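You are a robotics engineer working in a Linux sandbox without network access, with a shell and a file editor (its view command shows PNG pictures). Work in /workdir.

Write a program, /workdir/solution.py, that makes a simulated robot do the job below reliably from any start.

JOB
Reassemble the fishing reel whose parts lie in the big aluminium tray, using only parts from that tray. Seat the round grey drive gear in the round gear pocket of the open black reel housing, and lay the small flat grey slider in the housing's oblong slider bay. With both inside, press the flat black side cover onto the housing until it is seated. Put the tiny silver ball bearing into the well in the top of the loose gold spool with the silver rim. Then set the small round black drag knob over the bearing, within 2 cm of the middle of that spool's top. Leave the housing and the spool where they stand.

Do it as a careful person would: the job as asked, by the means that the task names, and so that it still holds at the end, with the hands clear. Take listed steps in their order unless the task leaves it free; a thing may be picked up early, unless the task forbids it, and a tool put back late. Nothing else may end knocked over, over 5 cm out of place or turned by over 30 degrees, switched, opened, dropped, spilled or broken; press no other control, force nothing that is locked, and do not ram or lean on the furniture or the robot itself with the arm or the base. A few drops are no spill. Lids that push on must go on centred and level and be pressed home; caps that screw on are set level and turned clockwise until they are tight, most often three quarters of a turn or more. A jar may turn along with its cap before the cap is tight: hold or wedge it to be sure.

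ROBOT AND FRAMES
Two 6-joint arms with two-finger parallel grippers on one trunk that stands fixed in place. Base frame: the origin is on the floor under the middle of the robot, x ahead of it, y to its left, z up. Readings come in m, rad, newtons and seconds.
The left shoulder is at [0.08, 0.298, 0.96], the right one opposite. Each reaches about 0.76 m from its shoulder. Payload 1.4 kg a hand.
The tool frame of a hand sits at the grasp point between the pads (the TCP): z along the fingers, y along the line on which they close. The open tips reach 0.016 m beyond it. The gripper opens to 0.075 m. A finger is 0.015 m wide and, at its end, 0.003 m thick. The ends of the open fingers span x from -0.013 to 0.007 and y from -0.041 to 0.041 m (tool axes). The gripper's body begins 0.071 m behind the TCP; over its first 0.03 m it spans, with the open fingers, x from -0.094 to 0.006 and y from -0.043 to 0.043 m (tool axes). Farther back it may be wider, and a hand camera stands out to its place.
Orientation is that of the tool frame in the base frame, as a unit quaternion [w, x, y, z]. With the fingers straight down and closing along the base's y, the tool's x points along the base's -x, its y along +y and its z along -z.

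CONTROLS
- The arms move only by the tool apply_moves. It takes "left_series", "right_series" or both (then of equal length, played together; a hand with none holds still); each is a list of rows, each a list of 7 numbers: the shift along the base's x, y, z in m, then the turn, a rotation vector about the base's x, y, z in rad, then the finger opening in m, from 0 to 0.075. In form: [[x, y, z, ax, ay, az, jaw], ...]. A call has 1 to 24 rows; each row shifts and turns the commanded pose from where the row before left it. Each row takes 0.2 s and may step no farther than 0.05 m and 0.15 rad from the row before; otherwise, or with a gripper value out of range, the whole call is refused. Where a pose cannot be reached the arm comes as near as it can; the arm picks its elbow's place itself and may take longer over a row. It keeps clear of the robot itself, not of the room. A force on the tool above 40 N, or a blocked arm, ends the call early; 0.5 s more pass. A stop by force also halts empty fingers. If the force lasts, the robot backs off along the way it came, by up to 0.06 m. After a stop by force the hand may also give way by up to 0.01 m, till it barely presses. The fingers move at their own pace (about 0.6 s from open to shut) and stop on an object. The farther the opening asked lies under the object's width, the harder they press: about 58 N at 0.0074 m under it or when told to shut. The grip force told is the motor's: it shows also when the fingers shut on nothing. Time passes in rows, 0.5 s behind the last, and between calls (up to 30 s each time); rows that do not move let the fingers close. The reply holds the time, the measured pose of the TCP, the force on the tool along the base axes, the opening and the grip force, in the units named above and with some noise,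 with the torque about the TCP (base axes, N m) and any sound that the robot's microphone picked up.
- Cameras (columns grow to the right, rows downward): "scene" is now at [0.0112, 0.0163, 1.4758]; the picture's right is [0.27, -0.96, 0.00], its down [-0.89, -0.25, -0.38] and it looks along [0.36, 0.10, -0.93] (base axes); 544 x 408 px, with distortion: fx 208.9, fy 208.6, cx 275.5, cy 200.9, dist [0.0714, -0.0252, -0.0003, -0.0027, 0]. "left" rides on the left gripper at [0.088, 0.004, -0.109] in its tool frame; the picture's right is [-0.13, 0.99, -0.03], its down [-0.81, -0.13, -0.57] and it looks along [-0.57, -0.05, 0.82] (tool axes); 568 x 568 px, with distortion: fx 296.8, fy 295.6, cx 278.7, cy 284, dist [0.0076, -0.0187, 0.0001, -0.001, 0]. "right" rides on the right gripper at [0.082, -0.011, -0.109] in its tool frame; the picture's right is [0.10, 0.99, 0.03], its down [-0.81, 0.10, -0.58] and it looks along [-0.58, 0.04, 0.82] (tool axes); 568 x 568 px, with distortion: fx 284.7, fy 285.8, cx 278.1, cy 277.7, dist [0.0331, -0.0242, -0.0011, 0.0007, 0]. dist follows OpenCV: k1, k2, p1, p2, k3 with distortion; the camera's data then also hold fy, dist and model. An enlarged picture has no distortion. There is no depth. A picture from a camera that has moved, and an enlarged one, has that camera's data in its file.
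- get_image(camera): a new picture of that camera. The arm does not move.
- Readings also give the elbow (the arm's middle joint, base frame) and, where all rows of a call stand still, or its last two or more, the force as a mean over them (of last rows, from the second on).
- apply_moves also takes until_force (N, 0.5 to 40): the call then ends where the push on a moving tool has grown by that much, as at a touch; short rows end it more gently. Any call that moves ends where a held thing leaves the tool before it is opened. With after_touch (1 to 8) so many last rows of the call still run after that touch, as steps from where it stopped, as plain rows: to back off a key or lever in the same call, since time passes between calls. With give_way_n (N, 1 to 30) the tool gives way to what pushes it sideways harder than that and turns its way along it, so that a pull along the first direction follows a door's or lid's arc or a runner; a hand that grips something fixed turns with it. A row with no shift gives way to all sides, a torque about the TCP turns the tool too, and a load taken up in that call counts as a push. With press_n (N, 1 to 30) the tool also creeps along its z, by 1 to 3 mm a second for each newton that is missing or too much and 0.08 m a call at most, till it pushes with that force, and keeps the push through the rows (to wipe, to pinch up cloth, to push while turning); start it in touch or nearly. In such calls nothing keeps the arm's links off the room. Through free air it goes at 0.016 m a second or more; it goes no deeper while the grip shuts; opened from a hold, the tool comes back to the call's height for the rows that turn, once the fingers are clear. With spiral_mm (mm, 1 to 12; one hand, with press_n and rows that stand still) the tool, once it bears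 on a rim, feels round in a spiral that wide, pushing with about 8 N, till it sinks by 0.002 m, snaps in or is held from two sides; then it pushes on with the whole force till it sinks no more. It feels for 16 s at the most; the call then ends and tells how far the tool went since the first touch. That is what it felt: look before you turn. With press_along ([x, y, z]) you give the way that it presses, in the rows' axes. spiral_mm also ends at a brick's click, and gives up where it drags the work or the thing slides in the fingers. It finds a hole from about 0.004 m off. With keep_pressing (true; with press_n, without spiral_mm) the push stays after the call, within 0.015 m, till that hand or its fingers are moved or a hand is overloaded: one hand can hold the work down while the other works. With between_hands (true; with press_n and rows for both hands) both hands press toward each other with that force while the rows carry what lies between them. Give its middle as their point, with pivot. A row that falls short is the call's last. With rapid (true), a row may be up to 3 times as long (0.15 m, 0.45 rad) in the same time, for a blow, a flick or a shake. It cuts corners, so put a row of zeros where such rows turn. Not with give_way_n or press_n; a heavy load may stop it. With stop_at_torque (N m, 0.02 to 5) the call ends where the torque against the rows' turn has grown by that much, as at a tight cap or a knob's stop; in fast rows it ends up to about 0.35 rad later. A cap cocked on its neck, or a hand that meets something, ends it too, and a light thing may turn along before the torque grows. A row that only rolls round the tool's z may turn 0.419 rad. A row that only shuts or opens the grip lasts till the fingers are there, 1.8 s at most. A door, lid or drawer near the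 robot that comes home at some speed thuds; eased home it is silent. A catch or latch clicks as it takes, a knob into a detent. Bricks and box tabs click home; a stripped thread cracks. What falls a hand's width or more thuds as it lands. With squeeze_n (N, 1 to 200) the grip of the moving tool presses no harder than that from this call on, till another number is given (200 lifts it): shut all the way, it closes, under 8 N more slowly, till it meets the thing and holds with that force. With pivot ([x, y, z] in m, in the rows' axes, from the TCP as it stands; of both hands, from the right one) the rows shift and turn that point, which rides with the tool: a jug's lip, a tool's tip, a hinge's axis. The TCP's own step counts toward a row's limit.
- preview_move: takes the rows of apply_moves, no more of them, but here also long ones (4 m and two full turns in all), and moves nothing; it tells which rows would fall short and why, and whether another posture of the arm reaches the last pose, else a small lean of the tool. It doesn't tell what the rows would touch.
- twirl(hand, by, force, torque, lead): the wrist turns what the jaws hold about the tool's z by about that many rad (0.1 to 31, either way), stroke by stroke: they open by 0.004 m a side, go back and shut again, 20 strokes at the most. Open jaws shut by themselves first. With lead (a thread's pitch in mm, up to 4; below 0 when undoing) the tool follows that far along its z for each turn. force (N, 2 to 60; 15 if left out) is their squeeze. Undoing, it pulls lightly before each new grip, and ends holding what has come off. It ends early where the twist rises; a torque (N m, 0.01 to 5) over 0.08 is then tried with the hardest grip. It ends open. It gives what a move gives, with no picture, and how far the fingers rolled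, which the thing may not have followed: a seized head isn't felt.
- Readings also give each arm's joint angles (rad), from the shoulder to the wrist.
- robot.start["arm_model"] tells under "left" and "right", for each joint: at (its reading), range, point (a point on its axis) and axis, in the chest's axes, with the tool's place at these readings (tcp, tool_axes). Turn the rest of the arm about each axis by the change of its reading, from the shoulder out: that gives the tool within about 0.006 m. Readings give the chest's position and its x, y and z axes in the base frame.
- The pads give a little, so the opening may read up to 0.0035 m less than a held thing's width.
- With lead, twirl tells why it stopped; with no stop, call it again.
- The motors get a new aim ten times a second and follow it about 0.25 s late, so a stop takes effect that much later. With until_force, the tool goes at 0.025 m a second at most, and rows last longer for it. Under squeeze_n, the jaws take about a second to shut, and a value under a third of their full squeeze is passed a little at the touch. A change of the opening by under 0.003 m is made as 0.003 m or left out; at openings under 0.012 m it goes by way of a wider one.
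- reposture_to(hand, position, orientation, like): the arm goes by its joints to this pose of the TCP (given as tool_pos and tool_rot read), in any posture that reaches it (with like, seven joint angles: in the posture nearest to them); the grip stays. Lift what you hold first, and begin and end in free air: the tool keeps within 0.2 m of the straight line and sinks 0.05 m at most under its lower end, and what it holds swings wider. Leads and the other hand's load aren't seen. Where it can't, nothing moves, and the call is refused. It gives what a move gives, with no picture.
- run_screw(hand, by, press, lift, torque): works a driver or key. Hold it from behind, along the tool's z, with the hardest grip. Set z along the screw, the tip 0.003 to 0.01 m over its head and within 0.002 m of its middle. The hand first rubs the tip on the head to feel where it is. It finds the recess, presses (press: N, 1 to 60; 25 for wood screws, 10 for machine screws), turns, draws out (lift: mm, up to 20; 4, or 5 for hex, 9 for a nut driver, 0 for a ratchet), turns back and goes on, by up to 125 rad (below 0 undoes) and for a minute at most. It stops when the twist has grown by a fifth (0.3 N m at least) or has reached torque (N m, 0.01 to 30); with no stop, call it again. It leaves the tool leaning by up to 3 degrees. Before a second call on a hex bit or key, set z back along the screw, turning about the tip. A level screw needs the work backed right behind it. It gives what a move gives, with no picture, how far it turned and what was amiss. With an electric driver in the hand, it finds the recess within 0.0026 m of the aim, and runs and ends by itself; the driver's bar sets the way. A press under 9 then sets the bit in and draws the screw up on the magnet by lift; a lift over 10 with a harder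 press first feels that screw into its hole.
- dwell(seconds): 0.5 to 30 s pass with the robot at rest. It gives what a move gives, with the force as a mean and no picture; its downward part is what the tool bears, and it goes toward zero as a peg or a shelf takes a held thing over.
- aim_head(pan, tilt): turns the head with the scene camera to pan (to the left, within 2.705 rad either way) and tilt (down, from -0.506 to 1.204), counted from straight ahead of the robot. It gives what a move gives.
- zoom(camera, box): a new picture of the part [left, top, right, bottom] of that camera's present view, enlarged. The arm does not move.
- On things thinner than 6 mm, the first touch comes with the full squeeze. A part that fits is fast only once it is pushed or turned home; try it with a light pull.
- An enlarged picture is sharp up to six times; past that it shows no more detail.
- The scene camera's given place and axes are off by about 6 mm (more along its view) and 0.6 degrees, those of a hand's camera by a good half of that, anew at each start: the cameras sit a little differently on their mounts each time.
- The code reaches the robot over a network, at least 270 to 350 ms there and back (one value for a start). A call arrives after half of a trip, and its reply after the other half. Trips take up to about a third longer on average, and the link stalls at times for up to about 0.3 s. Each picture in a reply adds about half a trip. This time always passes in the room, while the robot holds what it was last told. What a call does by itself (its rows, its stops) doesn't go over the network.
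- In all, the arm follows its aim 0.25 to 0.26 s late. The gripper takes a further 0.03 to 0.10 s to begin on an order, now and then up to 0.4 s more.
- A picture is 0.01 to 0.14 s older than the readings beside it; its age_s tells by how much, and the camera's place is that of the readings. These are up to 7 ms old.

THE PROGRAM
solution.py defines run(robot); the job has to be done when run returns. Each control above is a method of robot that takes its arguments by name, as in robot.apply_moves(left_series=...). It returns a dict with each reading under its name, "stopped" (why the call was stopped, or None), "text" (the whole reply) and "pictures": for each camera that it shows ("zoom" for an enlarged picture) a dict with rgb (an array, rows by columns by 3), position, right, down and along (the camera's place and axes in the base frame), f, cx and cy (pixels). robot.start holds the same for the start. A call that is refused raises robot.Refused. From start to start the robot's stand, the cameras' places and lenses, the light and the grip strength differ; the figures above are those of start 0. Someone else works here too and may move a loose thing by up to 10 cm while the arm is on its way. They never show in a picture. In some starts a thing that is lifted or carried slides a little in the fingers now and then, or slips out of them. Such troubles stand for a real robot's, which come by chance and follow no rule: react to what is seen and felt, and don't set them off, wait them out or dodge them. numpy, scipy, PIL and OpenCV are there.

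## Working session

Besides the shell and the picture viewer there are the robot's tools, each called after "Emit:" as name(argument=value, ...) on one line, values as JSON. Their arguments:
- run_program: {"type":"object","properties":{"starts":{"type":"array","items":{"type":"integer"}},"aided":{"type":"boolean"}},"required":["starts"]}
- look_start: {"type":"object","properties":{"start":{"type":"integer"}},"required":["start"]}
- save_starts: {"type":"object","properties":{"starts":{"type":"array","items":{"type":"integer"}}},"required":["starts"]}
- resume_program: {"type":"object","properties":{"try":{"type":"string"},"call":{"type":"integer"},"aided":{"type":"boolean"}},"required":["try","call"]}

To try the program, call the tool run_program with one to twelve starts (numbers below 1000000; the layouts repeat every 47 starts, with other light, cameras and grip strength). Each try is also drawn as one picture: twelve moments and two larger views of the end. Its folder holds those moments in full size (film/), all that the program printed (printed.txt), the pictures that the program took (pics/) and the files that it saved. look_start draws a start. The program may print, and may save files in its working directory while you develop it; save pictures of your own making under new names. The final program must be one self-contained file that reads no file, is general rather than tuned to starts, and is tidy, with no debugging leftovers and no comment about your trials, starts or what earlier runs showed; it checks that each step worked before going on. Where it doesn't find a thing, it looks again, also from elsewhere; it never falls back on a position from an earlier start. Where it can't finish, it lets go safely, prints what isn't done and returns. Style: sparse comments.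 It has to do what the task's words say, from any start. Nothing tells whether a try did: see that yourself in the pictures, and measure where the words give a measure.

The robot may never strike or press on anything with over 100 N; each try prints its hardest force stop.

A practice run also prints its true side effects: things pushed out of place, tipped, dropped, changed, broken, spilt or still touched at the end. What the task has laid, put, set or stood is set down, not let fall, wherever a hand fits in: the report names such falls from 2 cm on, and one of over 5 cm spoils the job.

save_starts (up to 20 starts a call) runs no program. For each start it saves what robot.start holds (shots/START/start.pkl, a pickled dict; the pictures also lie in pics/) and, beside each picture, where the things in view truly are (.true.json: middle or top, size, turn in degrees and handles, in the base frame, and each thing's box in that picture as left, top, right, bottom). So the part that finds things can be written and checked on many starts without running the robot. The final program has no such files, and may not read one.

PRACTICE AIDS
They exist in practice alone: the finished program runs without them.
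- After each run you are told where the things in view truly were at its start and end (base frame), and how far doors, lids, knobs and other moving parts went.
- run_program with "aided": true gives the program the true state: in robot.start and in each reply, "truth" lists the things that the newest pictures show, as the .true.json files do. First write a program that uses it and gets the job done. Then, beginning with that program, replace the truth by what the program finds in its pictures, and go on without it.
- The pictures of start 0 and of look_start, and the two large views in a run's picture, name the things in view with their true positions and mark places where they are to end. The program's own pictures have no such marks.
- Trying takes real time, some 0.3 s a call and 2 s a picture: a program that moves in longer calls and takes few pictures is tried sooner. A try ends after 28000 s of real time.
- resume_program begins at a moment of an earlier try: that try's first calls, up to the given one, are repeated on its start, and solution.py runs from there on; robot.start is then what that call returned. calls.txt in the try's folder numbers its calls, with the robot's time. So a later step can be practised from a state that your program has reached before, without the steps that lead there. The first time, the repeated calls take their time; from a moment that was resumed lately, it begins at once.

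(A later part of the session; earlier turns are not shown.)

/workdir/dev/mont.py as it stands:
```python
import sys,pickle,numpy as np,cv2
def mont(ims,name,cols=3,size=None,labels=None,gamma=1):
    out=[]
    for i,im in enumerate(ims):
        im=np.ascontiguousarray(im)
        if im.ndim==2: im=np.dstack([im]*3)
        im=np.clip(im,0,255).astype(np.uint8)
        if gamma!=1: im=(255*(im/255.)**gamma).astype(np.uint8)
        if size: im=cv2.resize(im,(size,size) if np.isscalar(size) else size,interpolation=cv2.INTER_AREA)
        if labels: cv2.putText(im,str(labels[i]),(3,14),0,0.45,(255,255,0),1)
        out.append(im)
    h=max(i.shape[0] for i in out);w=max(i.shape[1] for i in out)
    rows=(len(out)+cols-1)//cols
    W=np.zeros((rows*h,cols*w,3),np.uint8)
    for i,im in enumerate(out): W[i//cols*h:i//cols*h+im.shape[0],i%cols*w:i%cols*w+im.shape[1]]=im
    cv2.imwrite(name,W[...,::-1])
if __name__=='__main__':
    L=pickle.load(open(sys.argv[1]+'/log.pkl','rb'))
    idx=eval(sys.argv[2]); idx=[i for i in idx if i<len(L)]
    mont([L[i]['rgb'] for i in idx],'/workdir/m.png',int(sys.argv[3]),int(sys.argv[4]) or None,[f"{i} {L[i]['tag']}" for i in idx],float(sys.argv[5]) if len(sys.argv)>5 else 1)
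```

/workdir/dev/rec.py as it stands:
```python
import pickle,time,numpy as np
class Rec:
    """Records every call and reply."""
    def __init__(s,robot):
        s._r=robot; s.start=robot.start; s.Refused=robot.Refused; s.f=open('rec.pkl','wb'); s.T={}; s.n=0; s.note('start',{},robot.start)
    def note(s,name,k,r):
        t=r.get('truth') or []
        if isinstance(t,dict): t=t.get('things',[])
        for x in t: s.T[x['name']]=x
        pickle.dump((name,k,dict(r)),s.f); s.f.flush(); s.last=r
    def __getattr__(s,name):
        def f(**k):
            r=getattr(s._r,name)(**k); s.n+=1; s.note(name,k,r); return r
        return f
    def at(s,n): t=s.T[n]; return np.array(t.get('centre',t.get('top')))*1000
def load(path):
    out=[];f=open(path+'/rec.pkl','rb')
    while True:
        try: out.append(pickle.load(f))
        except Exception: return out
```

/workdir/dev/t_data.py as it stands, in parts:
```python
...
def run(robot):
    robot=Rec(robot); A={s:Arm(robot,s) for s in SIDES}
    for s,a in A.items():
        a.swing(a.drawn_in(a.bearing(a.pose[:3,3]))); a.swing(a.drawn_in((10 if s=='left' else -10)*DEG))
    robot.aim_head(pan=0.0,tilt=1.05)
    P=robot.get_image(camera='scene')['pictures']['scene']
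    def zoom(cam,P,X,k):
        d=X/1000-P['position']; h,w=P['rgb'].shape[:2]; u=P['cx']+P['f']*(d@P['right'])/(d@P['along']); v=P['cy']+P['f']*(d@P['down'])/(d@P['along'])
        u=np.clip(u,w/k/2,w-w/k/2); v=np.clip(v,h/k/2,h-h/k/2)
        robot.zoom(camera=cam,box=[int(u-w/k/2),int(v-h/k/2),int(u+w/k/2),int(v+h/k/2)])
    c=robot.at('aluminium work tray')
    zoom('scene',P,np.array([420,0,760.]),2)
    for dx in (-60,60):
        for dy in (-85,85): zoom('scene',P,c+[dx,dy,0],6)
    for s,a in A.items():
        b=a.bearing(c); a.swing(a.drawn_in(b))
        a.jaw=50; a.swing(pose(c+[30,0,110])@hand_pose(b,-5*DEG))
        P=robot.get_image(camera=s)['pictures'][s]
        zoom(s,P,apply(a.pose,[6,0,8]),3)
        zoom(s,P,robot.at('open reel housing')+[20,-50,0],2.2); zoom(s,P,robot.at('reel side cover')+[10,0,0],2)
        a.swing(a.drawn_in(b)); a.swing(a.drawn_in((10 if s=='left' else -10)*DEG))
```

Emit:
run_program(starts=[0,1,2,3,4,8,10,11], aided=true)

```text
start 0: the program crashed; ended at 9 s after 6 calls; force stops 0; side effects: none; picture: runs/014_start0/film.png
truly, at the start (base frame, m): main drive gear middle [0.505, -0.013, 0.774], turned 64.0 degrees; gear pocket top [0.474, 0.145, 0.768], turned -111.0 degrees; oscillation slider middle [0.489, 0.099, 0.769], turned -97.0 degrees; slider bay top [0.481, 0.161, 0.773], turned -111.0 degrees; open reel housing middle [0.451, 0.138, 0.774], turned -111.0 degrees; large ball bearing middle [0.312, 0.066, 0.767], turned -108.0 degrees; gold spool well top [0.31, 0.19, 0.788], turned -85.0 degrees; loose drag knob middle [0.374, 0.118, 0.77], turned -159.0 degrees; gold spool middle [0.31, 0.19, 0.781], turned -85.0 degrees; green handled pliers handle middle [0.365, -0.287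, 0.768], turned to 0.0 degrees (shut 0.0, open 32.0); green handled pliers middle [0.374, -0.276, 0.768], turned 180.0 degrees; fresh tissue middle [0.499, -0.433, 0.802], its own corners [[0.548, -0.378, 0.803], [0.428, -0.412, 0.805], [0.45, -0.487, 0.79], [0.57, -0.454, 0.793]], 100% lying open; small blue pliers handle middle [0.386, -0.246, 0.767], turned to -0.0 degrees (shut 0.0, open 32.0); striped tissue pack middle [0.496, -0.403, 0.781]; small blue pliers middle [0.396, -0.237, 0.767], turned 173.0 degrees; claw hammer middle [0.455, -0.316, 0.774], turned -153.0 degrees
truly, at the end (base frame, m): main drive gear middle [0.505, -0.013, 0.774], turned 64.0 degrees; gear pocket top [0.474, 0.145, 0.768], turned -111.0 degrees; oscillation slider middle [0.489, 0.099, 0.769], turned -97.0 degrees; slider bay top [0.481, 0.161, 0.773], turned -111.0 degrees; open reel housing middle [0.451, 0.138, 0.774], turned -111.0 degrees; large ball bearing middle [0.312, 0.066, 0.767], turned -108.0 degrees; gold spool well top [0.31, 0.19, 0.788], turned -85.0 degrees; loose drag knob middle [0.374, 0.118, 0.77], turned -159.0 degrees; gold spool middle [0.31, 0.19, 0.781], turned -85.0 degrees; green handled pliers handle middle [0.365, -0.287, 0.768], turned to 0.0 degrees (shut 0.0, open 32.0); green handled pliers middle [0.374, -0.276, 0.768], turned 180.0 degrees; small blue pliers handle middle [0.386, -0.246, 0.767], turned to -0.0 degrees (shut 0.0, open 32.0); small blue pliers middle [0.396, -0.237, 0.767], turned 173.0 degrees; stubby screwdriver middle [0.353, -0.17, 0.775], turned 159.0 degrees; claw hammer middle [0.455, -0.316, 0.774], turned -153.0 degrees; yellow lined reel crank middle [0.464, 0.288, 0.776], turned to 0.0 degrees (shut 0.0, open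 360.0)
truly, parts that move: green handled pliers handle turns from 0 (shut) to 32 (open) degrees: 0 at the start, 0 to 0 on the way, 0 at the end; small blue pliers handle turns from 0 (shut) to 32 (open) degrees: -0 at the start, -0 to -0 on the way, -0 at the end; yellow lined reel crank turns from 0 (shut) to 360 (open) degrees: 0 at the start, 0 to 0 on the way, 0 at the end
Traceback (most recent call last):
  File "solution.py", line 212, in run
    c=robot.at('aluminium work tray')
  File "/workdir/dev/rec.py", line 15, in at
    def at(s,n): t=s.T[n]; return np.array(t.get('centre',t.get('top')))*1000
                   ~~~^^^
KeyError: 'aluminium work tray'

start 1: the program crashed; ended at 12 s after 6 calls; force stops 0; side effects: none; picture: runs/014_start1/film.png
truly, at the start (base frame, m): main drive gear middle [0.585, -0.085, 0.762], turned -57.0 degrees; gear pocket top [0.56, 0.073, 0.756], turned -114.0 degrees; oscillation slider middle [0.574, 0.027, 0.758], turned -100.0 degrees; slider bay top [0.569, 0.089, 0.761], turned -114.0 degrees; open reel housing middle [0.538, 0.068, 0.762], turned -114.0 degrees; large ball bearing middle [0.394, -0.003, 0.756], turned -84.0 degrees; gold spool well top [0.399, 0.126, 0.777], turned -88.0 degrees; loose drag knob middle [0.458, 0.055, 0.759], turned 129.0 degrees; gold spool middle [0.399, 0.126, 0.77], turned -88.0 degrees; green handled pliers handle middle [0.42, -0.363, 0.756], turned to 0.0 degrees (shut 0.0, open 32.0); green handled pliers middle [0.429, -0.352, 0.756], turned -179.0 degrees; small blue pliers handle middle [0.455, -0.314, 0.755], turned to 0.0 degrees (shut 0.0, open 32.0); reel side cover middle [0.408, 0.05, 0.758], turned -88.0 degrees; small blue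 pliers middle [0.465, -0.305, 0.755], turned 171.0 degrees; stubby screwdriver middle [0.428, -0.249, 0.763], turned -174.0 degrees; folded used tissue middle [0.481, 0.123, 0.756], its own corners [[0.474, 0.155, 0.754], [0.471, 0.154, 0.754], [0.471, 0.154, 0.755], [0.474, 0.155, 0.755]], 29% lying open
truly, at the end (base frame, m): main drive gear middle [0.585, -0.085, 0.762], turned -57.0 degrees; gear pocket top [0.56, 0.073, 0.756], turned -114.0 degrees; oscillation slider middle [0.574, 0.027, 0.758], turned -100.0 degrees; slider bay top [0.569, 0.089, 0.761], turned -114.0 degrees; open reel housing middle [0.538, 0.068, 0.762], turned -114.0 degrees; large ball bearing middle [0.394, -0.003, 0.756], turned -84.0 degrees; gold spool well top [0.399, 0.126, 0.777], turned -88.0 degrees; loose drag knob middle [0.458, 0.055, 0.759], turned 129.0 degrees; gold spool middle [0.399, 0.126, 0.77], turned -88.0 degrees; green handled pliers middle [0.429, -0.352, 0.756], turned -179.0 degrees; green handled pliers handle middle [0.42, -0.363, 0.756], turned to 0.0 degrees (shut 0.0, open 32.0); stubby screwdriver middle [0.428, -0.249, 0.763], turned -174.0 degrees; small blue pliers handle middle [0.455, -0.314, 0.755], turned to 0.0 degrees (shut 0.0, open 32.0); small blue pliers middle [0.465, -0.305, 0.755], turned 171.0 degrees; sandpaper strip middle [0.377, -0.151, 0.754], turned -62.0 degrees; sandpaper strip middle [0.379, -0.144, 0.754], turned -56.0 degrees
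truly, parts that move: green handled pliers handle turns from 0 (shut) to 32 (open) degrees: 0 at the start, 0 to 0 on the way, 0 at the end; small blue pliers handle turns from 0 (shut) to 32 (open) degrees: 0 at the start, 0 to 0 on the way, 0 at the end
Traceback (most recent call last):
  File "solution.py", line 212, in run
    c=robot.at('aluminium work tray')
  File "/workdir/dev/rec.py", line 15, in at
    def at(s,n): t=s.T[n]; return np.array(t.get('centre',t.get('top')))*1000
                   ~~~^^^
KeyError: 'aluminium work tray'

start 2: the program crashed; ended at 10 s after 6 calls; force stops 0; side effects: none; picture: runs/014_start2/film.png
truly, at the start (base frame, m): main drive gear middle [0.509, -0.072, 0.763], turned -59.0 degrees; gear pocket top [0.483, 0.087, 0.757], turned -113.0 degrees; oscillation slider middle [0.503, 0.013, 0.759], turned -96.0 degrees; slider bay top [0.491, 0.103, 0.762], turned -113.0 degrees; open reel housing middle [0.46, 0.081, 0.763], turned -113.0 degrees; large ball bearing middle [0.319, 0.012, 0.756], turned -84.0 degrees; gold spool well top [0.321, 0.137, 0.778], turned -87.0 degrees; loose drag knob middle [0.383, 0.063, 0.759], turned 109.0 degrees; gold spool middle [0.321, 0.137, 0.771], turned -87.0 degrees; fresh tissue middle [0.489, -0.492, 0.791], its own corners [[0.54, -0.438, 0.792], [0.419, -0.468, 0.794], [0.438, -0.544, 0.78], [0.559, -0.515, 0.782]], 100% lying open; striped tissue pack middle [0.486, -0.461, 0.77]; green handled pliers handle middle [0.354, -0.355, 0.757], turned to 0.0 degrees (shut 0.0, open 32.0); green handled pliers middle [0.36, -0.342, 0.757], turned -170.0 degrees; claw hammer middle [0.449, -0.373, 0.763], turned -155.0 degrees; small blue pliers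 handle middle [0.396, -0.306, 0.756], turned to 0.0 degrees (shut 0.0, open 32.0); small blue pliers middle [0.407, -0.298, 0.756], turned 170.0 degrees
truly, at the end (base frame, m): main drive gear middle [0.509, -0.072, 0.763], turned -59.0 degrees; gear pocket top [0.483, 0.087, 0.757], turned -113.0 degrees; oscillation slider middle [0.503, 0.013, 0.759], turned -96.0 degrees; slider bay top [0.491, 0.103, 0.762], turned -113.0 degrees; open reel housing middle [0.46, 0.081, 0.763], turned -113.0 degrees; large ball bearing middle [0.319, 0.012, 0.756], turned -84.0 degrees; gold spool well top [0.321, 0.137, 0.778], turned -87.0 degrees; loose drag knob middle [0.383, 0.063, 0.759], turned 109.0 degrees; gold spool middle [0.321, 0.137, 0.771], turned -87.0 degrees; green handled pliers middle [0.36, -0.342, 0.757], turned -170.0 degrees; green handled pliers handle middle [0.354, -0.355, 0.757], turned to 0.0 degrees (shut 0.0, open 32.0); stubby screwdriver middle [0.368, -0.237, 0.764], turned -175.0 degrees; small blue pliers handle middle [0.396, -0.306, 0.756], turned to 0.0 degrees (shut 0.0, open 32.0); small blue pliers middle [0.407, -0.298, 0.756], turned 170.0 degrees; bottle cap middle [0.576, -0.278, 0.959], turned -87.0 degrees; claw hammer middle [0.449, -0.373, 0.763], turned -155.0 degrees
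truly, parts that move: green handled pliers handle turns from 0 (shut) to 32 (open) degrees: 0 at the start, 0 to 0 on the way, 0 at the end; small blue pliers handle turns from 0 (shut) to 32 (open) degrees: 0 at the start, 0 to 0 on the way, 0 at the end; yellow lined reel crank turns from 0 (shut) to 360 (open) degrees: 0 at the start, 0 to 0 on the way, 0 at the end
Traceback (most recent call last):
  File "solution.py", line 212, in run
    c=robot.at('aluminium work tray')
  File "/workdir/dev/rec.py", line 15, in at
    def at(s,n): t=s.T[n]; return np.array(t.get('centre',t.get('top')))*1000
                   ~~~^^^
KeyError: 'aluminium work tray'

start 3: the program crashed; ended at 11 s after 6 calls; force stops 0; side effects: none; picture: runs/014_start3/film.png
truly, at the start (base frame, m): main drive gear middle [0.54, -0.148, 0.766], turned -81.0 degrees; gear pocket top [0.527, 0.012, 0.76], turned -118.0 degrees; oscillation slider middle [0.538, -0.036, 0.762], turned 118.0 degrees; slider bay top [0.536, 0.027, 0.765], turned -118.0 degrees; open reel housing middle [0.504, 0.007, 0.766], turned -118.0 degrees; large ball bearing middle [0.351, -0.049, 0.76], turned -114.0 degrees; gold spool well top [0.37, 0.075, 0.781], turned -92.0 degrees; loose drag knob middle [0.425, -0.003, 0.763], turned -95.0 degrees; gold spool middle [0.37, 0.075, 0.774], turned -92.0 degrees; stubby screwdriver middle [0.371, -0.287, 0.767], turned 166.0 degrees; sandpaper strip middle [0.339, -0.196, 0.758], turned -121.0 degrees; sandpaper strip middle [0.342, -0.182, 0.758], turned -165.0 degrees; sandpaper strip middle [0.328, -0.199, 0.758], turned -66.0 degrees; sandpaper strip middle [0.331, -0.192, 0.758], turned -61.0 degrees; sandpaper strip middle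 [0.346, -0.171, 0.758], turned -103.0 degrees; sandpaper strip middle [0.357, -0.161, 0.758], turned -166.0 degrees
truly, at the end (base frame, m): main drive gear middle [0.54, -0.148, 0.766], turned -81.0 degrees; gear pocket top [0.527, 0.012, 0.76], turned -118.0 degrees; oscillation slider middle [0.538, -0.036, 0.762], turned 118.0 degrees; slider bay top [0.536, 0.027, 0.765], turned -118.0 degrees; open reel housing middle [0.504, 0.007, 0.766], turned -118.0 degrees; large ball bearing middle [0.351, -0.049, 0.76], turned -114.0 degrees; gold spool well top [0.37, 0.075, 0.781], turned -92.0 degrees; loose drag knob middle [0.425, -0.003, 0.763], turned -95.0 degrees; gold spool middle [0.37, 0.075, 0.774], turned -92.0 degrees; stubby screwdriver middle [0.371, -0.287, 0.767], turned 166.0 degrees; green handled pliers middle [0.379, -0.395, 0.76], turned 173.0 degrees; small blue pliers middle [0.401, -0.358, 0.759], turned 166.0 degrees; small blue pliers handle middle [0.389, -0.365, 0.759], turned to 0.0 degrees (shut 0.0, open 32.0); green handled pliers handle middle [0.368, -0.405, 0.76], turned to 0.0 degrees (shut 0.0, open 32.0); sandpaper strip middle [0.328, -0.199, 0.758], turned -66.0 degrees; sandpaper strip middle [0.339, -0.196, 0.758], turned -121.0 degrees
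truly, parts that move: small blue pliers handle turns from 0 (shut) to 32 (open) degrees: 0 at the start, 0 to 0 on the way, 0 at the end; green handled pliers handle turns from 0 (shut) to 32 (open) degrees: 0 at the start, 0 to 0 on the way, 0 at the end
Traceback (most recent call last):
  File "solution.py", line 212, in run
    c=robot.at('aluminium work tray')
  File "/workdir/dev/rec.py", line 15, in at
    def at(s,n): t=s.T[n]; return np.array(t.get('centre',t.get('top')))*1000
                   ~~~^^^
KeyError: 'aluminium work tray'

start 4: the program crashed; ended at 11 s after 6 calls; force stops 0; side effects: none; picture: runs/014_start4/film.png
truly, at the start (base frame, m): main drive gear middle [0.497, -0.148, 0.766], turned -81.0 degrees; gear pocket top [0.493, 0.013, 0.76], turned -122.0 degrees; oscillation slider middle [0.501, -0.035, 0.761], turned -113.0 degrees; slider bay top [0.504, 0.028, 0.765], turned -122.0 degrees; open reel housing middle [0.47, 0.01, 0.766], turned -122.0 degrees; large ball bearing middle [0.316, -0.042, 0.759], turned -112.0 degrees; gold spool well top [0.341, 0.086, 0.78], turned -96.0 degrees; loose drag knob middle [0.391, 0.004, 0.762], turned 123.0 degrees; gold spool middle [0.341, 0.086, 0.773], turned -96.0 degrees; folded used tissue middle [0.422, 0.072, 0.76], its own corners [[0.419, 0.105, 0.758], [0.416, 0.105, 0.758], [0.416, 0.105, 0.758], [0.419, 0.105, 0.759]], 29% lying open; yellow lined reel crank middle [0.509, 0.155, 0.768], turned to 0.0 degrees (shut 0.0, open 360.0); reel side cover middle [0.339, 0.01, 0.762], turned -96.0 degrees; medium flat screwdriver bit middle [0.505, 0.109, 0.761], turned 133.0 degrees; large cross screwdriver bit middle [0.51, 0.084, 0.761], turned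 179.0 degrees; bit extension middle [0.524, 0.082, 0.762], turned -93.0 degrees; green handled pliers handle middle [0.31, -0.393, 0.76], turned to 0.0 degrees (shut 0.0, open 32.0)
truly, at the end (base frame, m): main drive gear middle [0.497, -0.148, 0.766], turned -81.0 degrees; gear pocket top [0.493, 0.013, 0.76], turned -122.0 degrees; oscillation slider middle [0.501, -0.035, 0.761], turned -113.0 degrees; slider bay top [0.504, 0.028, 0.765], turned -122.0 degrees; open reel housing middle [0.47, 0.01, 0.766], turned -122.0 degrees; large ball bearing middle [0.316, -0.042, 0.759], turned -112.0 degrees; gold spool well top [0.341, 0.086, 0.78], turned -96.0 degrees; loose drag knob middle [0.391, 0.004, 0.762], turned 123.0 degrees; gold spool middle [0.341, 0.086, 0.773], turned -96.0 degrees; bottle cap middle [0.533, -0.361, 0.962], turned -96.0 degrees; stubby screwdriver middle [0.319, -0.293, 0.767], turned 179.0 degrees; green handled pliers middle [0.321, -0.384, 0.76], turned 170.0 degrees; green handled pliers handle middle [0.31, -0.393, 0.76], turned to 0.0 degrees (shut 0.0, open 32.0); small blue pliers handle middle [0.351, -0.363, 0.759], turned to 0.0 degrees (shut 0.0, open 32.0); small blue pliers middle [0.363, -0.356, 0.759], turned 162.0 degrees; claw hammer middle [0.393, -0.437, 0.766], turned -163.0 degrees
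truly, parts that move: yellow lined reel crank turns from 0 (shut) to 360 (open) degrees: 0 at the start, 0 to 0 on the way, 0 at the end; green handled pliers handle turns from 0 (shut) to 32 (open) degrees: 0 at the start, 0 to 0 on the way, 0 at the end; small blue pliers handle turns from 0 (shut) to 32 (open) degrees: 0 at the start, 0 to 0 on the way, 0 at the end
Traceback (most recent call last):
  File "solution.py", line 212, in run
    c=robot.at('aluminium work tray')
  File "/workdir/dev/rec.py", line 15, in at
    def at(s,n): t=s.T[n]; return np.array(t.get('centre',t.get('top')))*1000
                   ~~~^^^
KeyError: 'aluminium work tray'

start 8: the program crashed; ended at 11 s after 6 calls; force stops 0; side effects: none; picture: runs/014_start8/film.png
truly, at the start (base frame, m): main drive gear middle [0.555, -0.09, 0.772], turned 169.0 degrees; gear pocket top [0.525, 0.068, 0.766], turned -112.0 degrees; oscillation slider middle [0.55, 0.007, 0.768], turned 141.0 degrees; slider bay top [0.532, 0.084, 0.771], turned -112.0 degrees; open reel housing middle [0.502, 0.061, 0.772], turned -112.0 degrees; large ball bearing middle [0.357, -0.01, 0.765], turned 110.0 degrees; gold spool well top [0.361, 0.114, 0.787], turned -86.0 degrees; loose drag knob middle [0.423, 0.04, 0.768], turned -172.0 degrees; gold spool middle [0.361, 0.114, 0.78], turned -86.0 degrees; folded used tissue middle [0.444, 0.114, 0.766], its own corners [[0.435, 0.146, 0.764], [0.432, 0.145, 0.764], [0.432, 0.145, 0.765], [0.435, 0.145, 0.765]], 29% lying open; reel side cover middle [0.373, 0.039, 0.768], turned -86.0 degrees; green handled pliers handle middle [0.413, -0.364, 0.766], turned to 0.0 degrees (shut 0.0, open 32.0); yellow lined reel crank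 middle [0.516, 0.211, 0.775], turned to 0.0 degrees (shut 0.0, open 360.0); green handled pliers middle [0.422, -0.353, 0.766], turned 180.0 degrees; medium flat screwdriver bit middle [0.52, 0.165, 0.767], turned 143.0 degrees; large cross screwdriver bit middle [0.529, 0.14, 0.767], turned -172.0 degrees
truly, at the end (base frame, m): main drive gear middle [0.555, -0.09, 0.772], turned 169.0 degrees; gear pocket top [0.525, 0.068, 0.766], turned -112.0 degrees; oscillation slider middle [0.55, 0.007, 0.768], turned 141.0 degrees; slider bay top [0.532, 0.084, 0.771], turned -112.0 degrees; open reel housing middle [0.502, 0.061, 0.772], turned -112.0 degrees; large ball bearing middle [0.357, -0.01, 0.765], turned 110.0 degrees; gold spool well top [0.361, 0.114, 0.787], turned -86.0 degrees; loose drag knob middle [0.423, 0.04, 0.768], turned -172.0 degrees; gold spool middle [0.361, 0.114, 0.78], turned -86.0 degrees; green handled pliers middle [0.422, -0.353, 0.766], turned 180.0 degrees; green handled pliers handle middle [0.413, -0.364, 0.766], turned to 0.0 degrees (shut 0.0, open 32.0); stubby screwdriver middle [0.434, -0.25, 0.773], turned -171.0 degrees; small blue pliers handle middle [0.449, -0.328, 0.765], turned to 0.0 degrees (shut 0.0, open 32.0); small blue pliers middle [0.459, -0.318, 0.765], turned 172.0 degrees; sandpaper strip middle [0.35, -0.164, 0.764], turned -60.0 degrees; sandpaper strip middle [0.361, -0.159, 0.764], turned -115.0 degrees
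truly, parts that move: green handled pliers handle turns from 0 (shut) to 32 (open) degrees: 0 at the start, 0 to 0 on the way, 0 at the end; yellow lined reel crank turns from 0 (shut) to 360 (open) degrees: 0 at the start, 0 to 0 on the way, 0 at the end; small blue pliers handle turns from 0 (shut) to 32 (open) degrees: 0 at the start, 0 to 0 on the way, 0 at the end
Traceback (most recent call last):
  File "solution.py", line 212, in run
    c=robot.at('aluminium work tray')
  File "/workdir/dev/rec.py", line 15, in at
    def at(s,n): t=s.T[n]; return np.array(t.get('centre',t.get('top')))*1000
                   ~~~^^^
KeyError: 'aluminium work tray'

start 10: the program crashed; ended at 10 s after 6 calls; force stops 0; side effects: none; picture: runs/014_start10/film.png
truly, at the start (base frame, m): main drive gear middle [0.487, -0.024, 0.762], turned -34.0 degrees; gear pocket top [0.459, 0.134, 0.756], turned -113.0 degrees; oscillation slider middle [0.473, 0.088, 0.758], turned -99.0 degrees; slider bay top [0.467, 0.15, 0.761], turned -113.0 degrees; open reel housing middle [0.436, 0.128, 0.762], turned -113.0 degrees; gold spool well top [0.297, 0.183, 0.777], turned -87.0 degrees; loose drag knob middle [0.359, 0.11, 0.759], turned 177.0 degrees; gold spool middle [0.297, 0.183, 0.77], turned -87.0 degrees; fresh tissue middle [0.47, -0.445, 0.79], its own corners [[0.521, -0.39, 0.792], [0.4, -0.421, 0.794], [0.42, -0.497, 0.779], [0.54, -0.467, 0.781]], 100% lying open; yellow lined reel crank middle [0.453, 0.277, 0.765], turned to 0.0 degrees (shut 0.0, open 360.0); striped tissue pack middle [0.467, -0.414, 0.769]; yellow lined reel middle [0.519, 0.31, 0.801], turned 73.0 degrees; yellow lined reel bail middle [0.538, 0.376, 0.793],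 turned to 0.0 degrees (shut 0.0, open 100.0); medium flat screwdriver bit middle [0.456, 0.231, 0.757], turned 142.0 degrees; yellow lined reel rotor middle [0.529, 0.343, 0.774], turned to 0.0 degrees (shut 0.0, open 360.0); yellow lined reel spool middle [0.535, 0.365, 0.773], turned to 0.0 degrees (shut 0.0, open 360.0)
truly, at the end (base frame, m): main drive gear middle [0.487, -0.024, 0.762], turned -34.0 degrees; gear pocket top [0.459, 0.134, 0.756], turned -113.0 degrees; oscillation slider middle [0.473, 0.088, 0.758], turned -99.0 degrees; slider bay top [0.467, 0.15, 0.761], turned -113.0 degrees; open reel housing middle [0.436, 0.128, 0.762], turned -113.0 degrees; gold spool well top [0.297, 0.183, 0.777], turned -87.0 degrees; loose drag knob middle [0.359, 0.11, 0.759], turned 177.0 degrees; gold spool middle [0.297, 0.183, 0.77], turned -87.0 degrees; green handled pliers handle middle [0.34, -0.295, 0.756], turned to 0.0 degrees (shut 0.0, open 32.0); green handled pliers middle [0.349, -0.284, 0.756], turned 179.0 degrees; small blue pliers handle middle [0.376, -0.26, 0.756], turned to 0.0 degrees (shut 0.0, open 32.0); small blue pliers middle [0.386, -0.251, 0.756], turned 171.0 degrees; bottle cap middle [0.556, -0.23, 0.958], turned -87.0 degrees; claw hammer middle [0.429, -0.326, 0.762], turned -155.0 degrees; fresh tissue middle [0.47, -0.445, 0.79], its own corners [[0.521, -0.39, 0.792], [0.4, -0.421, 0.794], [0.42, -0.497, 0.779], [0.54, -0.467, 0.781]], 100% lying open; yellow lined reel crank middle [0.453, 0.277, 0.765], turned to 0.0 degrees (shut 0.0, open 360.0)
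truly, parts that move: yellow lined reel crank turns from 0 (shut) to 360 (open) degrees: 0 at the start, 0 to 0 on the way, 0 at the end; yellow lined reel bail turns from 0 (shut) to 100 (open) degrees: 0 at the start, 0 to 0 on the way, 0 at the end; yellow lined reel rotor turns from 0 (shut) to 360 (open) degrees: 0 at the start, 0 to 0 on the way, 0 at the end; yellow lined reel spool turns from 0 (shut) to 360 (open) degrees: 0 at the start, 0 to 0 on the way, 0 at the end; green handled pliers handle turns from 0 (shut) to 32 (open) degrees: 0 at the start, 0 to 0 on the way, 0 at the end; small blue pliers handle turns from 0 (shut) to 32 (open) degrees: 0 at the start, 0 to 0 on the way, 0 at the end
Traceback (most recent call last):
  File "solution.py", line 212, in run
    c=robot.at('aluminium work tray')
  File "/workdir/dev/rec.py", line 15, in at
    def at(s,n): t=s.T[n]; return np.array(t.get('centre',t.get('top')))*1000
                   ~~~^^^
KeyError: 'aluminium work tray'

start 11: the program crashed; ended at 12 s after 6 calls; force stops 0; side effects: none; picture: runs/014_start11/film.png
truly, at the start (base frame, m): main drive gear middle [0.581, -0.104, 0.776], turned -84.0 degrees; gear pocket top [0.562, 0.056, 0.77], turned -116.0 degrees; oscillation slider middle [0.58, 0.004, 0.771], turned -91.0 degrees; slider bay top [0.571, 0.071, 0.775], turned -116.0 degrees; open reel housing middle [0.539, 0.051, 0.776], turned -116.0 degrees; large ball bearing middle [0.397, -0.015, 0.769], turned 87.0 degrees; gold spool well top [0.402, 0.113, 0.79], turned -90.0 degrees; loose drag knob middle [0.46, 0.037, 0.772], turned -30.0 degrees; gold spool middle [0.402, 0.113, 0.783], turned -90.0 degrees; green handled pliers handle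 middle [0.406, -0.362, 0.77], turned to 0.0 degrees (shut 0.0, open 32.0); green handled pliers middle [0.417, -0.352, 0.77], turned 171.0 degrees; reel side cover middle [0.409, 0.037, 0.772], turned -90.0 degrees; small blue pliers handle middle [0.458, -0.333, 0.769], turned to 0.0 degrees (shut 0.0, open 32.0); small blue pliers middle [0.469, -0.325, 0.769], turned 168.0 degrees; folded used tissue middle [0.484, 0.107, 0.77], its own corners [[0.478, 0.14, 0.768], [0.475, 0.139, 0.768], [0.475, 0.139, 0.768], [0.478, 0.139, 0.769]], 29% lying open; stubby screwdriver middle [0.449, -0.255, 0.777], turned -175.0 degrees
truly, at the end (base frame, m): main drive gear middle [0.581, -0.104, 0.776], turned -84.0 degrees; gear pocket top [0.562, 0.056, 0.77], turned -116.0 degrees; oscillation slider middle [0.58, 0.004, 0.771], turned -91.0 degrees; slider bay top [0.571, 0.071, 0.775], turned -116.0 degrees; open reel housing middle [0.539, 0.051, 0.776], turned -116.0 degrees; large ball bearing middle [0.397, -0.015, 0.769], turned 87.0 degrees; gold spool well top [0.402, 0.113, 0.79], turned -90.0 degrees; loose drag knob middle [0.46, 0.037, 0.772], turned -30.0 degrees; gold spool middle [0.402, 0.113, 0.783], turned -90.0 degrees; green handled pliers middle [0.417, -0.352, 0.77], turned 171.0 degrees; green handled pliers handle middle [0.406, -0.362, 0.77], turned to 0.0 degrees (shut 0.0, open 32.0); stubby screwdriver middle [0.449, -0.255, 0.777], turned -175.0 degrees; small blue pliers handle middle [0.458, -0.333, 0.769], turned to 0.0 degrees (shut 0.0, open 32.0); small blue pliers middle [0.469, -0.325, 0.769], turned 168.0 degrees; sandpaper strip middle [0.372, -0.163, 0.768], turned -64.0 degrees; sandpaper strip middle [0.374, -0.156, 0.768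], turned -58.0 degrees
truly, parts that move: green handled pliers handle turns from 0 (shut) to 32 (open) degrees: 0 at the start, 0 to 0 on the way, 0 at the end; small blue pliers handle turns from 0 (shut) to 32 (open) degrees: 0 at the start, 0 to 0 on the way, 0 at the end
Traceback (most recent call last):
  File "solution.py", line 212, in run
    c=robot.at('aluminium work tray')
  File "/workdir/dev/rec.py", line 15, in at
    def at(s,n): t=s.T[n]; return np.array(t.get('centre',t.get('top')))*1000
                   ~~~^^^
KeyError: 'aluminium work tray'
```

```bash
cd /workdir && rm -rf runs/014_* && sed -i "s/c=robot.at('aluminium work tray')/c=robot.at('gear pocket')+[-89,-67,0]/; s/robot.at('reel side cover')+\[10,0,0\]/robot.at('gear pocket')+[-145,-18,0]/" dev/t_data.py && cat src/a_head.py src/c_arm.py dev/t_data.py > solution.py
```

```text
(no output)
```

Emit:
run_program(starts=[1,3], aided=true)

```text
start 1: the program ran to its end; ended at 44 s after 34 calls; force stops 0; side effects: none; picture: runs/015_start1/film.png
truly, at the start (base frame, m): main drive gear middle [0.585, -0.085, 0.762], turned -57.0 degrees; gear pocket top [0.56, 0.073, 0.756], turned -114.0 degrees; oscillation slider middle [0.574, 0.027, 0.758], turned -100.0 degrees; slider bay top [0.569, 0.089, 0.761], turned -114.0 degrees; open reel housing middle [0.538, 0.068, 0.762], turned -114.0 degrees; large ball bearing middle [0.394, -0.003, 0.756], turned -84.0 degrees; gold spool well top [0.399, 0.126, 0.777], turned -88.0 degrees; loose drag knob middle [0.458, 0.055, 0.759], turned 129.0 degrees; gold spool middle [0.399, 0.126, 0.77], turned -88.0 degrees; green handled pliers handle middle [0.42, -0.363, 0.756], turned to 0.0 degrees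 (shut 0.0, open 32.0); green handled pliers middle [0.429, -0.352, 0.756], turned -179.0 degrees; small blue pliers handle middle [0.455, -0.314, 0.755], turned to 0.0 degrees (shut 0.0, open 32.0); reel side cover middle [0.408, 0.05, 0.758], turned -88.0 degrees; small blue pliers middle [0.465, -0.305, 0.755], turned 171.0 degrees; stubby screwdriver middle [0.428, -0.249, 0.763], turned -174.0 degrees; folded used tissue middle [0.481, 0.123, 0.756], its own corners [[0.474, 0.155, 0.754], [0.471, 0.154, 0.754], [0.471, 0.154, 0.755], [0.474, 0.155, 0.755]], 29% lying open
truly, at the end (base frame, m): main drive gear middle [0.585, -0.085, 0.762], turned -57.0 degrees; gear pocket top [0.56, 0.073, 0.756], turned -114.0 degrees; oscillation slider middle [0.574, 0.027, 0.758], turned -100.0 degrees; slider bay top [0.569, 0.089, 0.761], turned -114.0 degrees; open reel housing middle [0.538, 0.068, 0.762], turned -114.0 degrees; gold spool middle [0.399, 0.126, 0.77], turned -88.0 degrees; reel side cover middle [0.408, 0.05, 0.758], turned -88.0 degrees; folded used tissue middle [0.481, 0.123, 0.756], its own corners [[0.474, 0.155, 0.754], [0.471, 0.154, 0.754], [0.471, 0.154, 0.755], [0.474, 0.155, 0.755]], 29% lying open; greasy tissue shred middle [0.446, -0.015, 0.757], turned -171.0 degrees; aluminium work tray middle [0.474, 0.003, 0.764], turned -88.0 degrees; amber screwdriver middle [0.53, -0.05, 0.759], turned -82.0 degrees; claw hammer middle [0.52, -0.386, 0.762], turned -156.0 degrees; grease pot middle [0.576, -0.143, 0.763], turned -88.0 degrees; yellow lined reel middle [0.624, 0.248, 0.8], turned 72.0 degrees
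truly, parts that move: green handled pliers handle turns from 0 (shut) to 32 (open) degrees: 0 at the start, 0 to 0 on the way, 0 at the end; small blue pliers handle turns from 0 (shut) to 32 (open) degrees: 0 at the start, 0 to 0 on the way, 0 at the end

start 3: the program ran to its end; ended at 41 s after 33 calls; force stops 0; side effects: none; picture: runs/015_start3/film.png
truly, at the start (base frame, m): main drive gear middle [0.54, -0.148, 0.766], turned -81.0 degrees; gear pocket top [0.527, 0.012, 0.76], turned -118.0 degrees; oscillation slider middle [0.538, -0.036, 0.762], turned 118.0 degrees; slider bay top [0.536, 0.027, 0.765], turned -118.0 degrees; open reel housing middle [0.504, 0.007, 0.766], turned -118.0 degrees; large ball bearing middle [0.351, -0.049, 0.76], turned -114.0 degrees; gold spool well top [0.37, 0.075, 0.781], turned -92.0 degrees; loose drag knob middle [0.425, -0.003, 0.763], turned -95.0 degrees; gold spool middle [0.37, 0.075, 0.774], turned -92.0 degrees; stubby screwdriver middle [0.371, -0.287, 0.767], turned 166.0 degrees; sandpaper strip middle [0.339, -0.196, 0.758], turned -121.0 degrees; sandpaper strip middle [0.342, -0.182, 0.758], turned -165.0 degrees; sandpaper strip middle [0.328, -0.199, 0.758], turned -66.0 degrees; sandpaper strip middle [0.331, -0.192, 0.758], turned -61.0 degrees; sandpaper strip middle [0.346, -0.171, 0.758], turned -103.0 degrees; sandpaper strip middle [0.357, -0.161, 0.758], turned -166.0 degrees
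truly, at the end (base frame, m): gear pocket top [0.527, 0.012, 0.76], turned -118.0 degrees; oscillation slider middle [0.538, -0.036, 0.762], turned 118.0 degrees; slider bay top [0.536, 0.027, 0.765], turned -118.0 degrees; open reel housing middle [0.504, 0.007, 0.766], turned -118.0 degrees; large ball bearing middle [0.351, -0.049, 0.76], turned -114.0 degrees; sandpaper strip middle [0.321, -0.176, 0.758], turned -56.0 degrees; sandpaper strip middle [0.328, -0.199, 0.758], turned -66.0 degrees; sandpaper strip middle [0.327, -0.168, 0.758], turned -63.0 degrees; sandpaper strip middle [0.332, -0.157, 0.758], turned -104.0 degrees; sandpaper strip middle [0.346, -0.171, 0.758], turned -103.0 degrees; sandpaper strip middle [0.348, -0.154, 0.758], turned -56.0 degrees; stubby screwdriver middle [0.371, -0.287, 0.767], turned 166.0 degrees; sandpaper strip middle [0.357, -0.161, 0.758], turned -166.0 degrees; red screwdriver middle [0.411, -0.141, 0.764], turned 179.0 degrees; sandpaper strip middle [0.357, -0.117, 0.758], turned -128.0 degrees; greasy tissue shred middle [0.346, -0.086, 0.76], turned -132.0 degrees
truly, parts that move: small blue pliers handle turns from 0 (shut) to 32 (open) degrees: 0 at the start, 0 to 0 on the way, 0 at the end; green handled pliers handle turns from 0 (shut) to 32 (open) degrees: 0 at the start, 0 to 0 on the way, 0 at the end
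```

```bash
cd /workdir && cat > dev/pics.py <<'EOF'
import sys; sys.path.insert(0,'/workdir/dev')
from rec import load
from mont import mont
import glob
def pics(run): return [(i,n,k,list(r['pictures'].values())[0]) for i,(n,k,r) in enumerate(load(run)) if n in('zoom','get_image')]
if __name__=='__main__':
    L=pics(sorted(glob.glob('/workdir/runs/'+sys.argv[1]))[-1]); idx=[i for i in eval(sys.argv[2]) if i<len(L)]
    mont([L[i][3]['rgb'] for i in idx],'/workdir/m.png',int(sys.argv[3]),int(sys.argv[4]) or None,[f"{i} call {L[i][0]}" for i in idx],float(sys.argv[5]) if len(sys.argv)>5 else 1)
EOF
python3 dev/pics.py 015_start3 "[1,3,4,6,7,12]" 3 0 1
```

```text
(no output)
```

View /workdir/m.png

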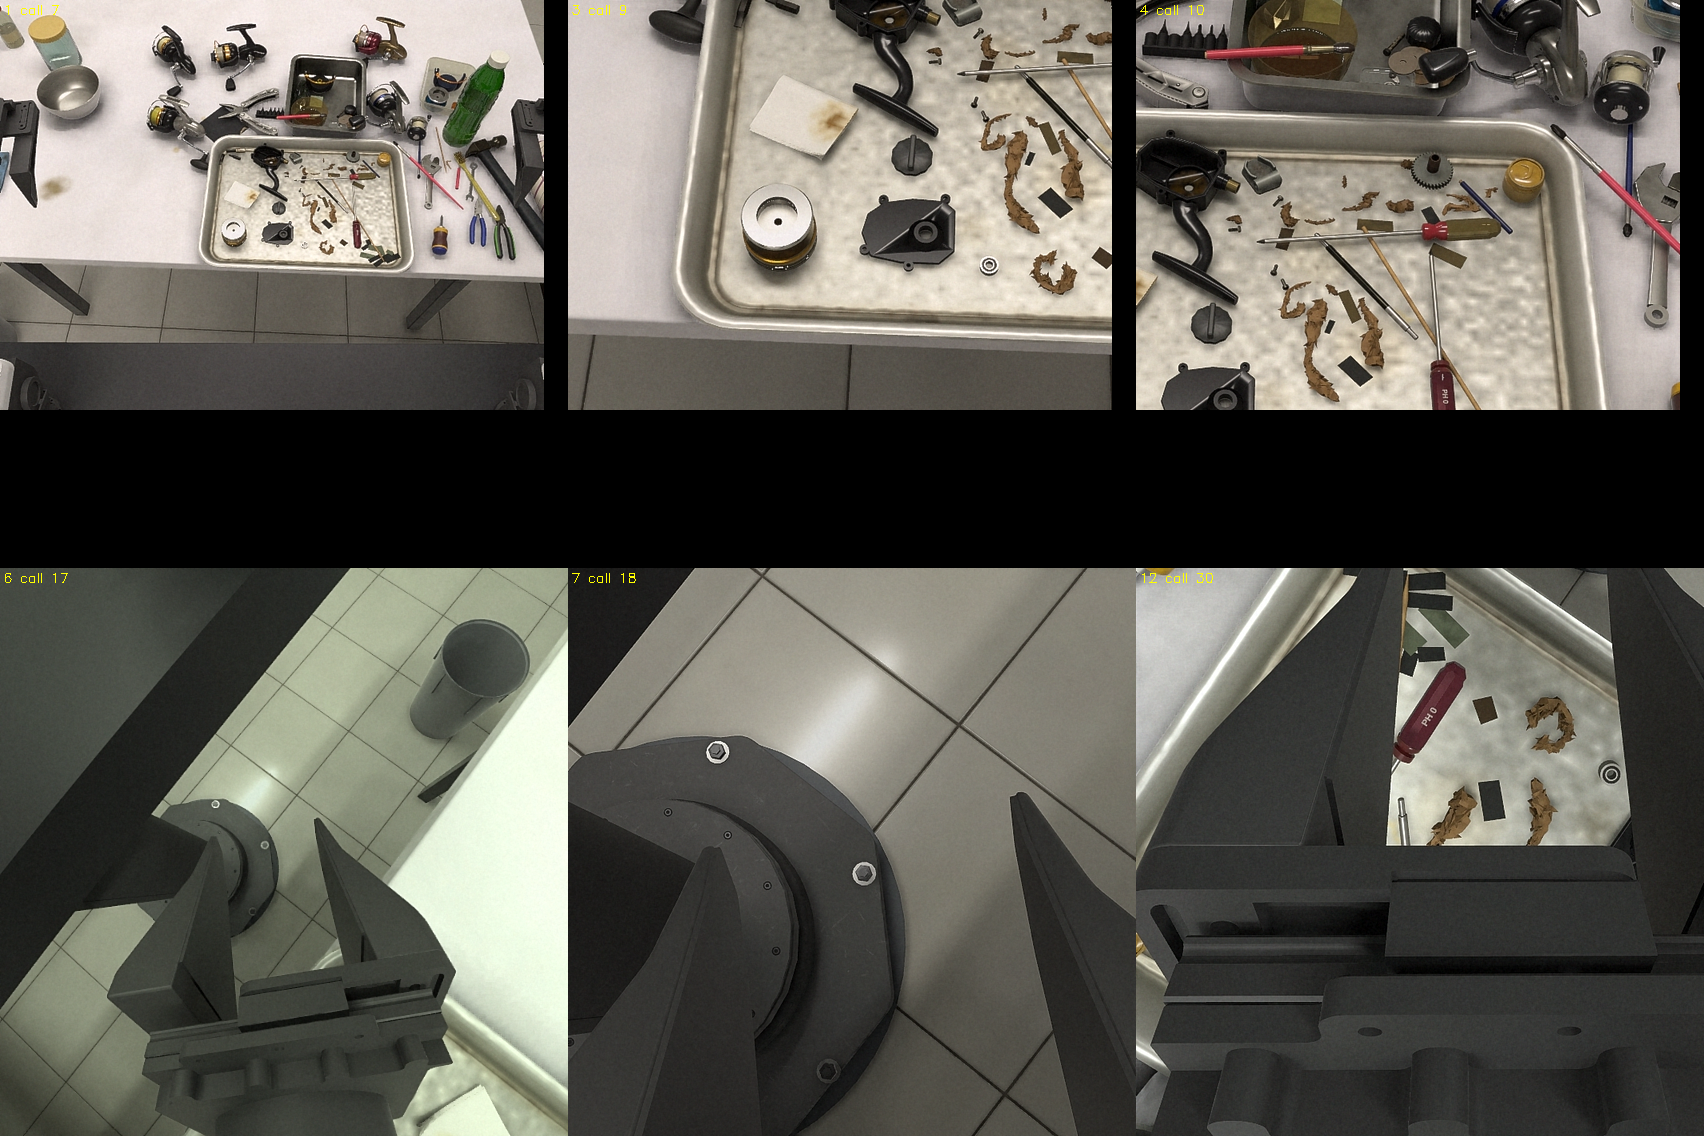

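```bash
cd /workdir && python3 - <<'EOF'
import sys; sys.path.insert(0,'dev')
from rec import load
import numpy as np
np.set_printoptions(precision=3,suppress=True,linewidth=200)
for i,(n,k,r) in enumerate(load('runs/015_start3')[:18]):
    if n=='apply_moves' and 'left_series' in k: print(i,len(k['left_series']),np.array(k['left_series']).sum(0)[:6],r['left_tool_pos'],r['left_joint angles'],r['stopped'])
EOF
```

```text
1 6 [-0.097  0.03   0.063 -0.004  0.007 -0.3  ] [0.2931, 0.2279, 1.0085] [0.3, 0.063, 0.0, 1.646, 1.431, 1.573, 0.007] None
2 7 [ 0.007  0.113  0.    -0.    -0.     0.476] [0.2982, 0.3413, 1.0101] [-0.169, 0.058, 0.0, 1.646, 1.438, 1.574, 0.0] None
12 13 [-0.061 -0.206 -0.    -0.     0.002 -0.929] [0.2356, 0.1369, 1.0103] [0.745, 0.049, 0.0, 1.656, 1.436, 1.566, -0.005] None
13 24 [-0.094  0.09   0.196  0.846  0.93   0.003] [0.2228, 0.1499, 1.0147] [0.744, 0.063, 0.0, 1.644, 1.527, 1.566, -0.007] None
14 24 [ 0.439 -0.389  0.055  1.877  2.084  0.018] [0.2228, 0.1499, 1.0147] [0.744, 0.063, 0.0, 1.644, 1.527, 1.566, -0.007] None
15 24 [-0.149  0.14  -0.461  1.461  1.635  0.007] [0.2555, 0.1234, 0.8392] [0.735, 0.932, 0.0, 1.388, 1.522, 1.566, -0.012] None
16 11 [-0.046  0.042  0.004  0.184  0.21  -0.   ] [0.2391, 0.1378, 0.8377] [0.735, 0.934, 0.0, 1.464, 1.524, 1.567, -0.014] None
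```

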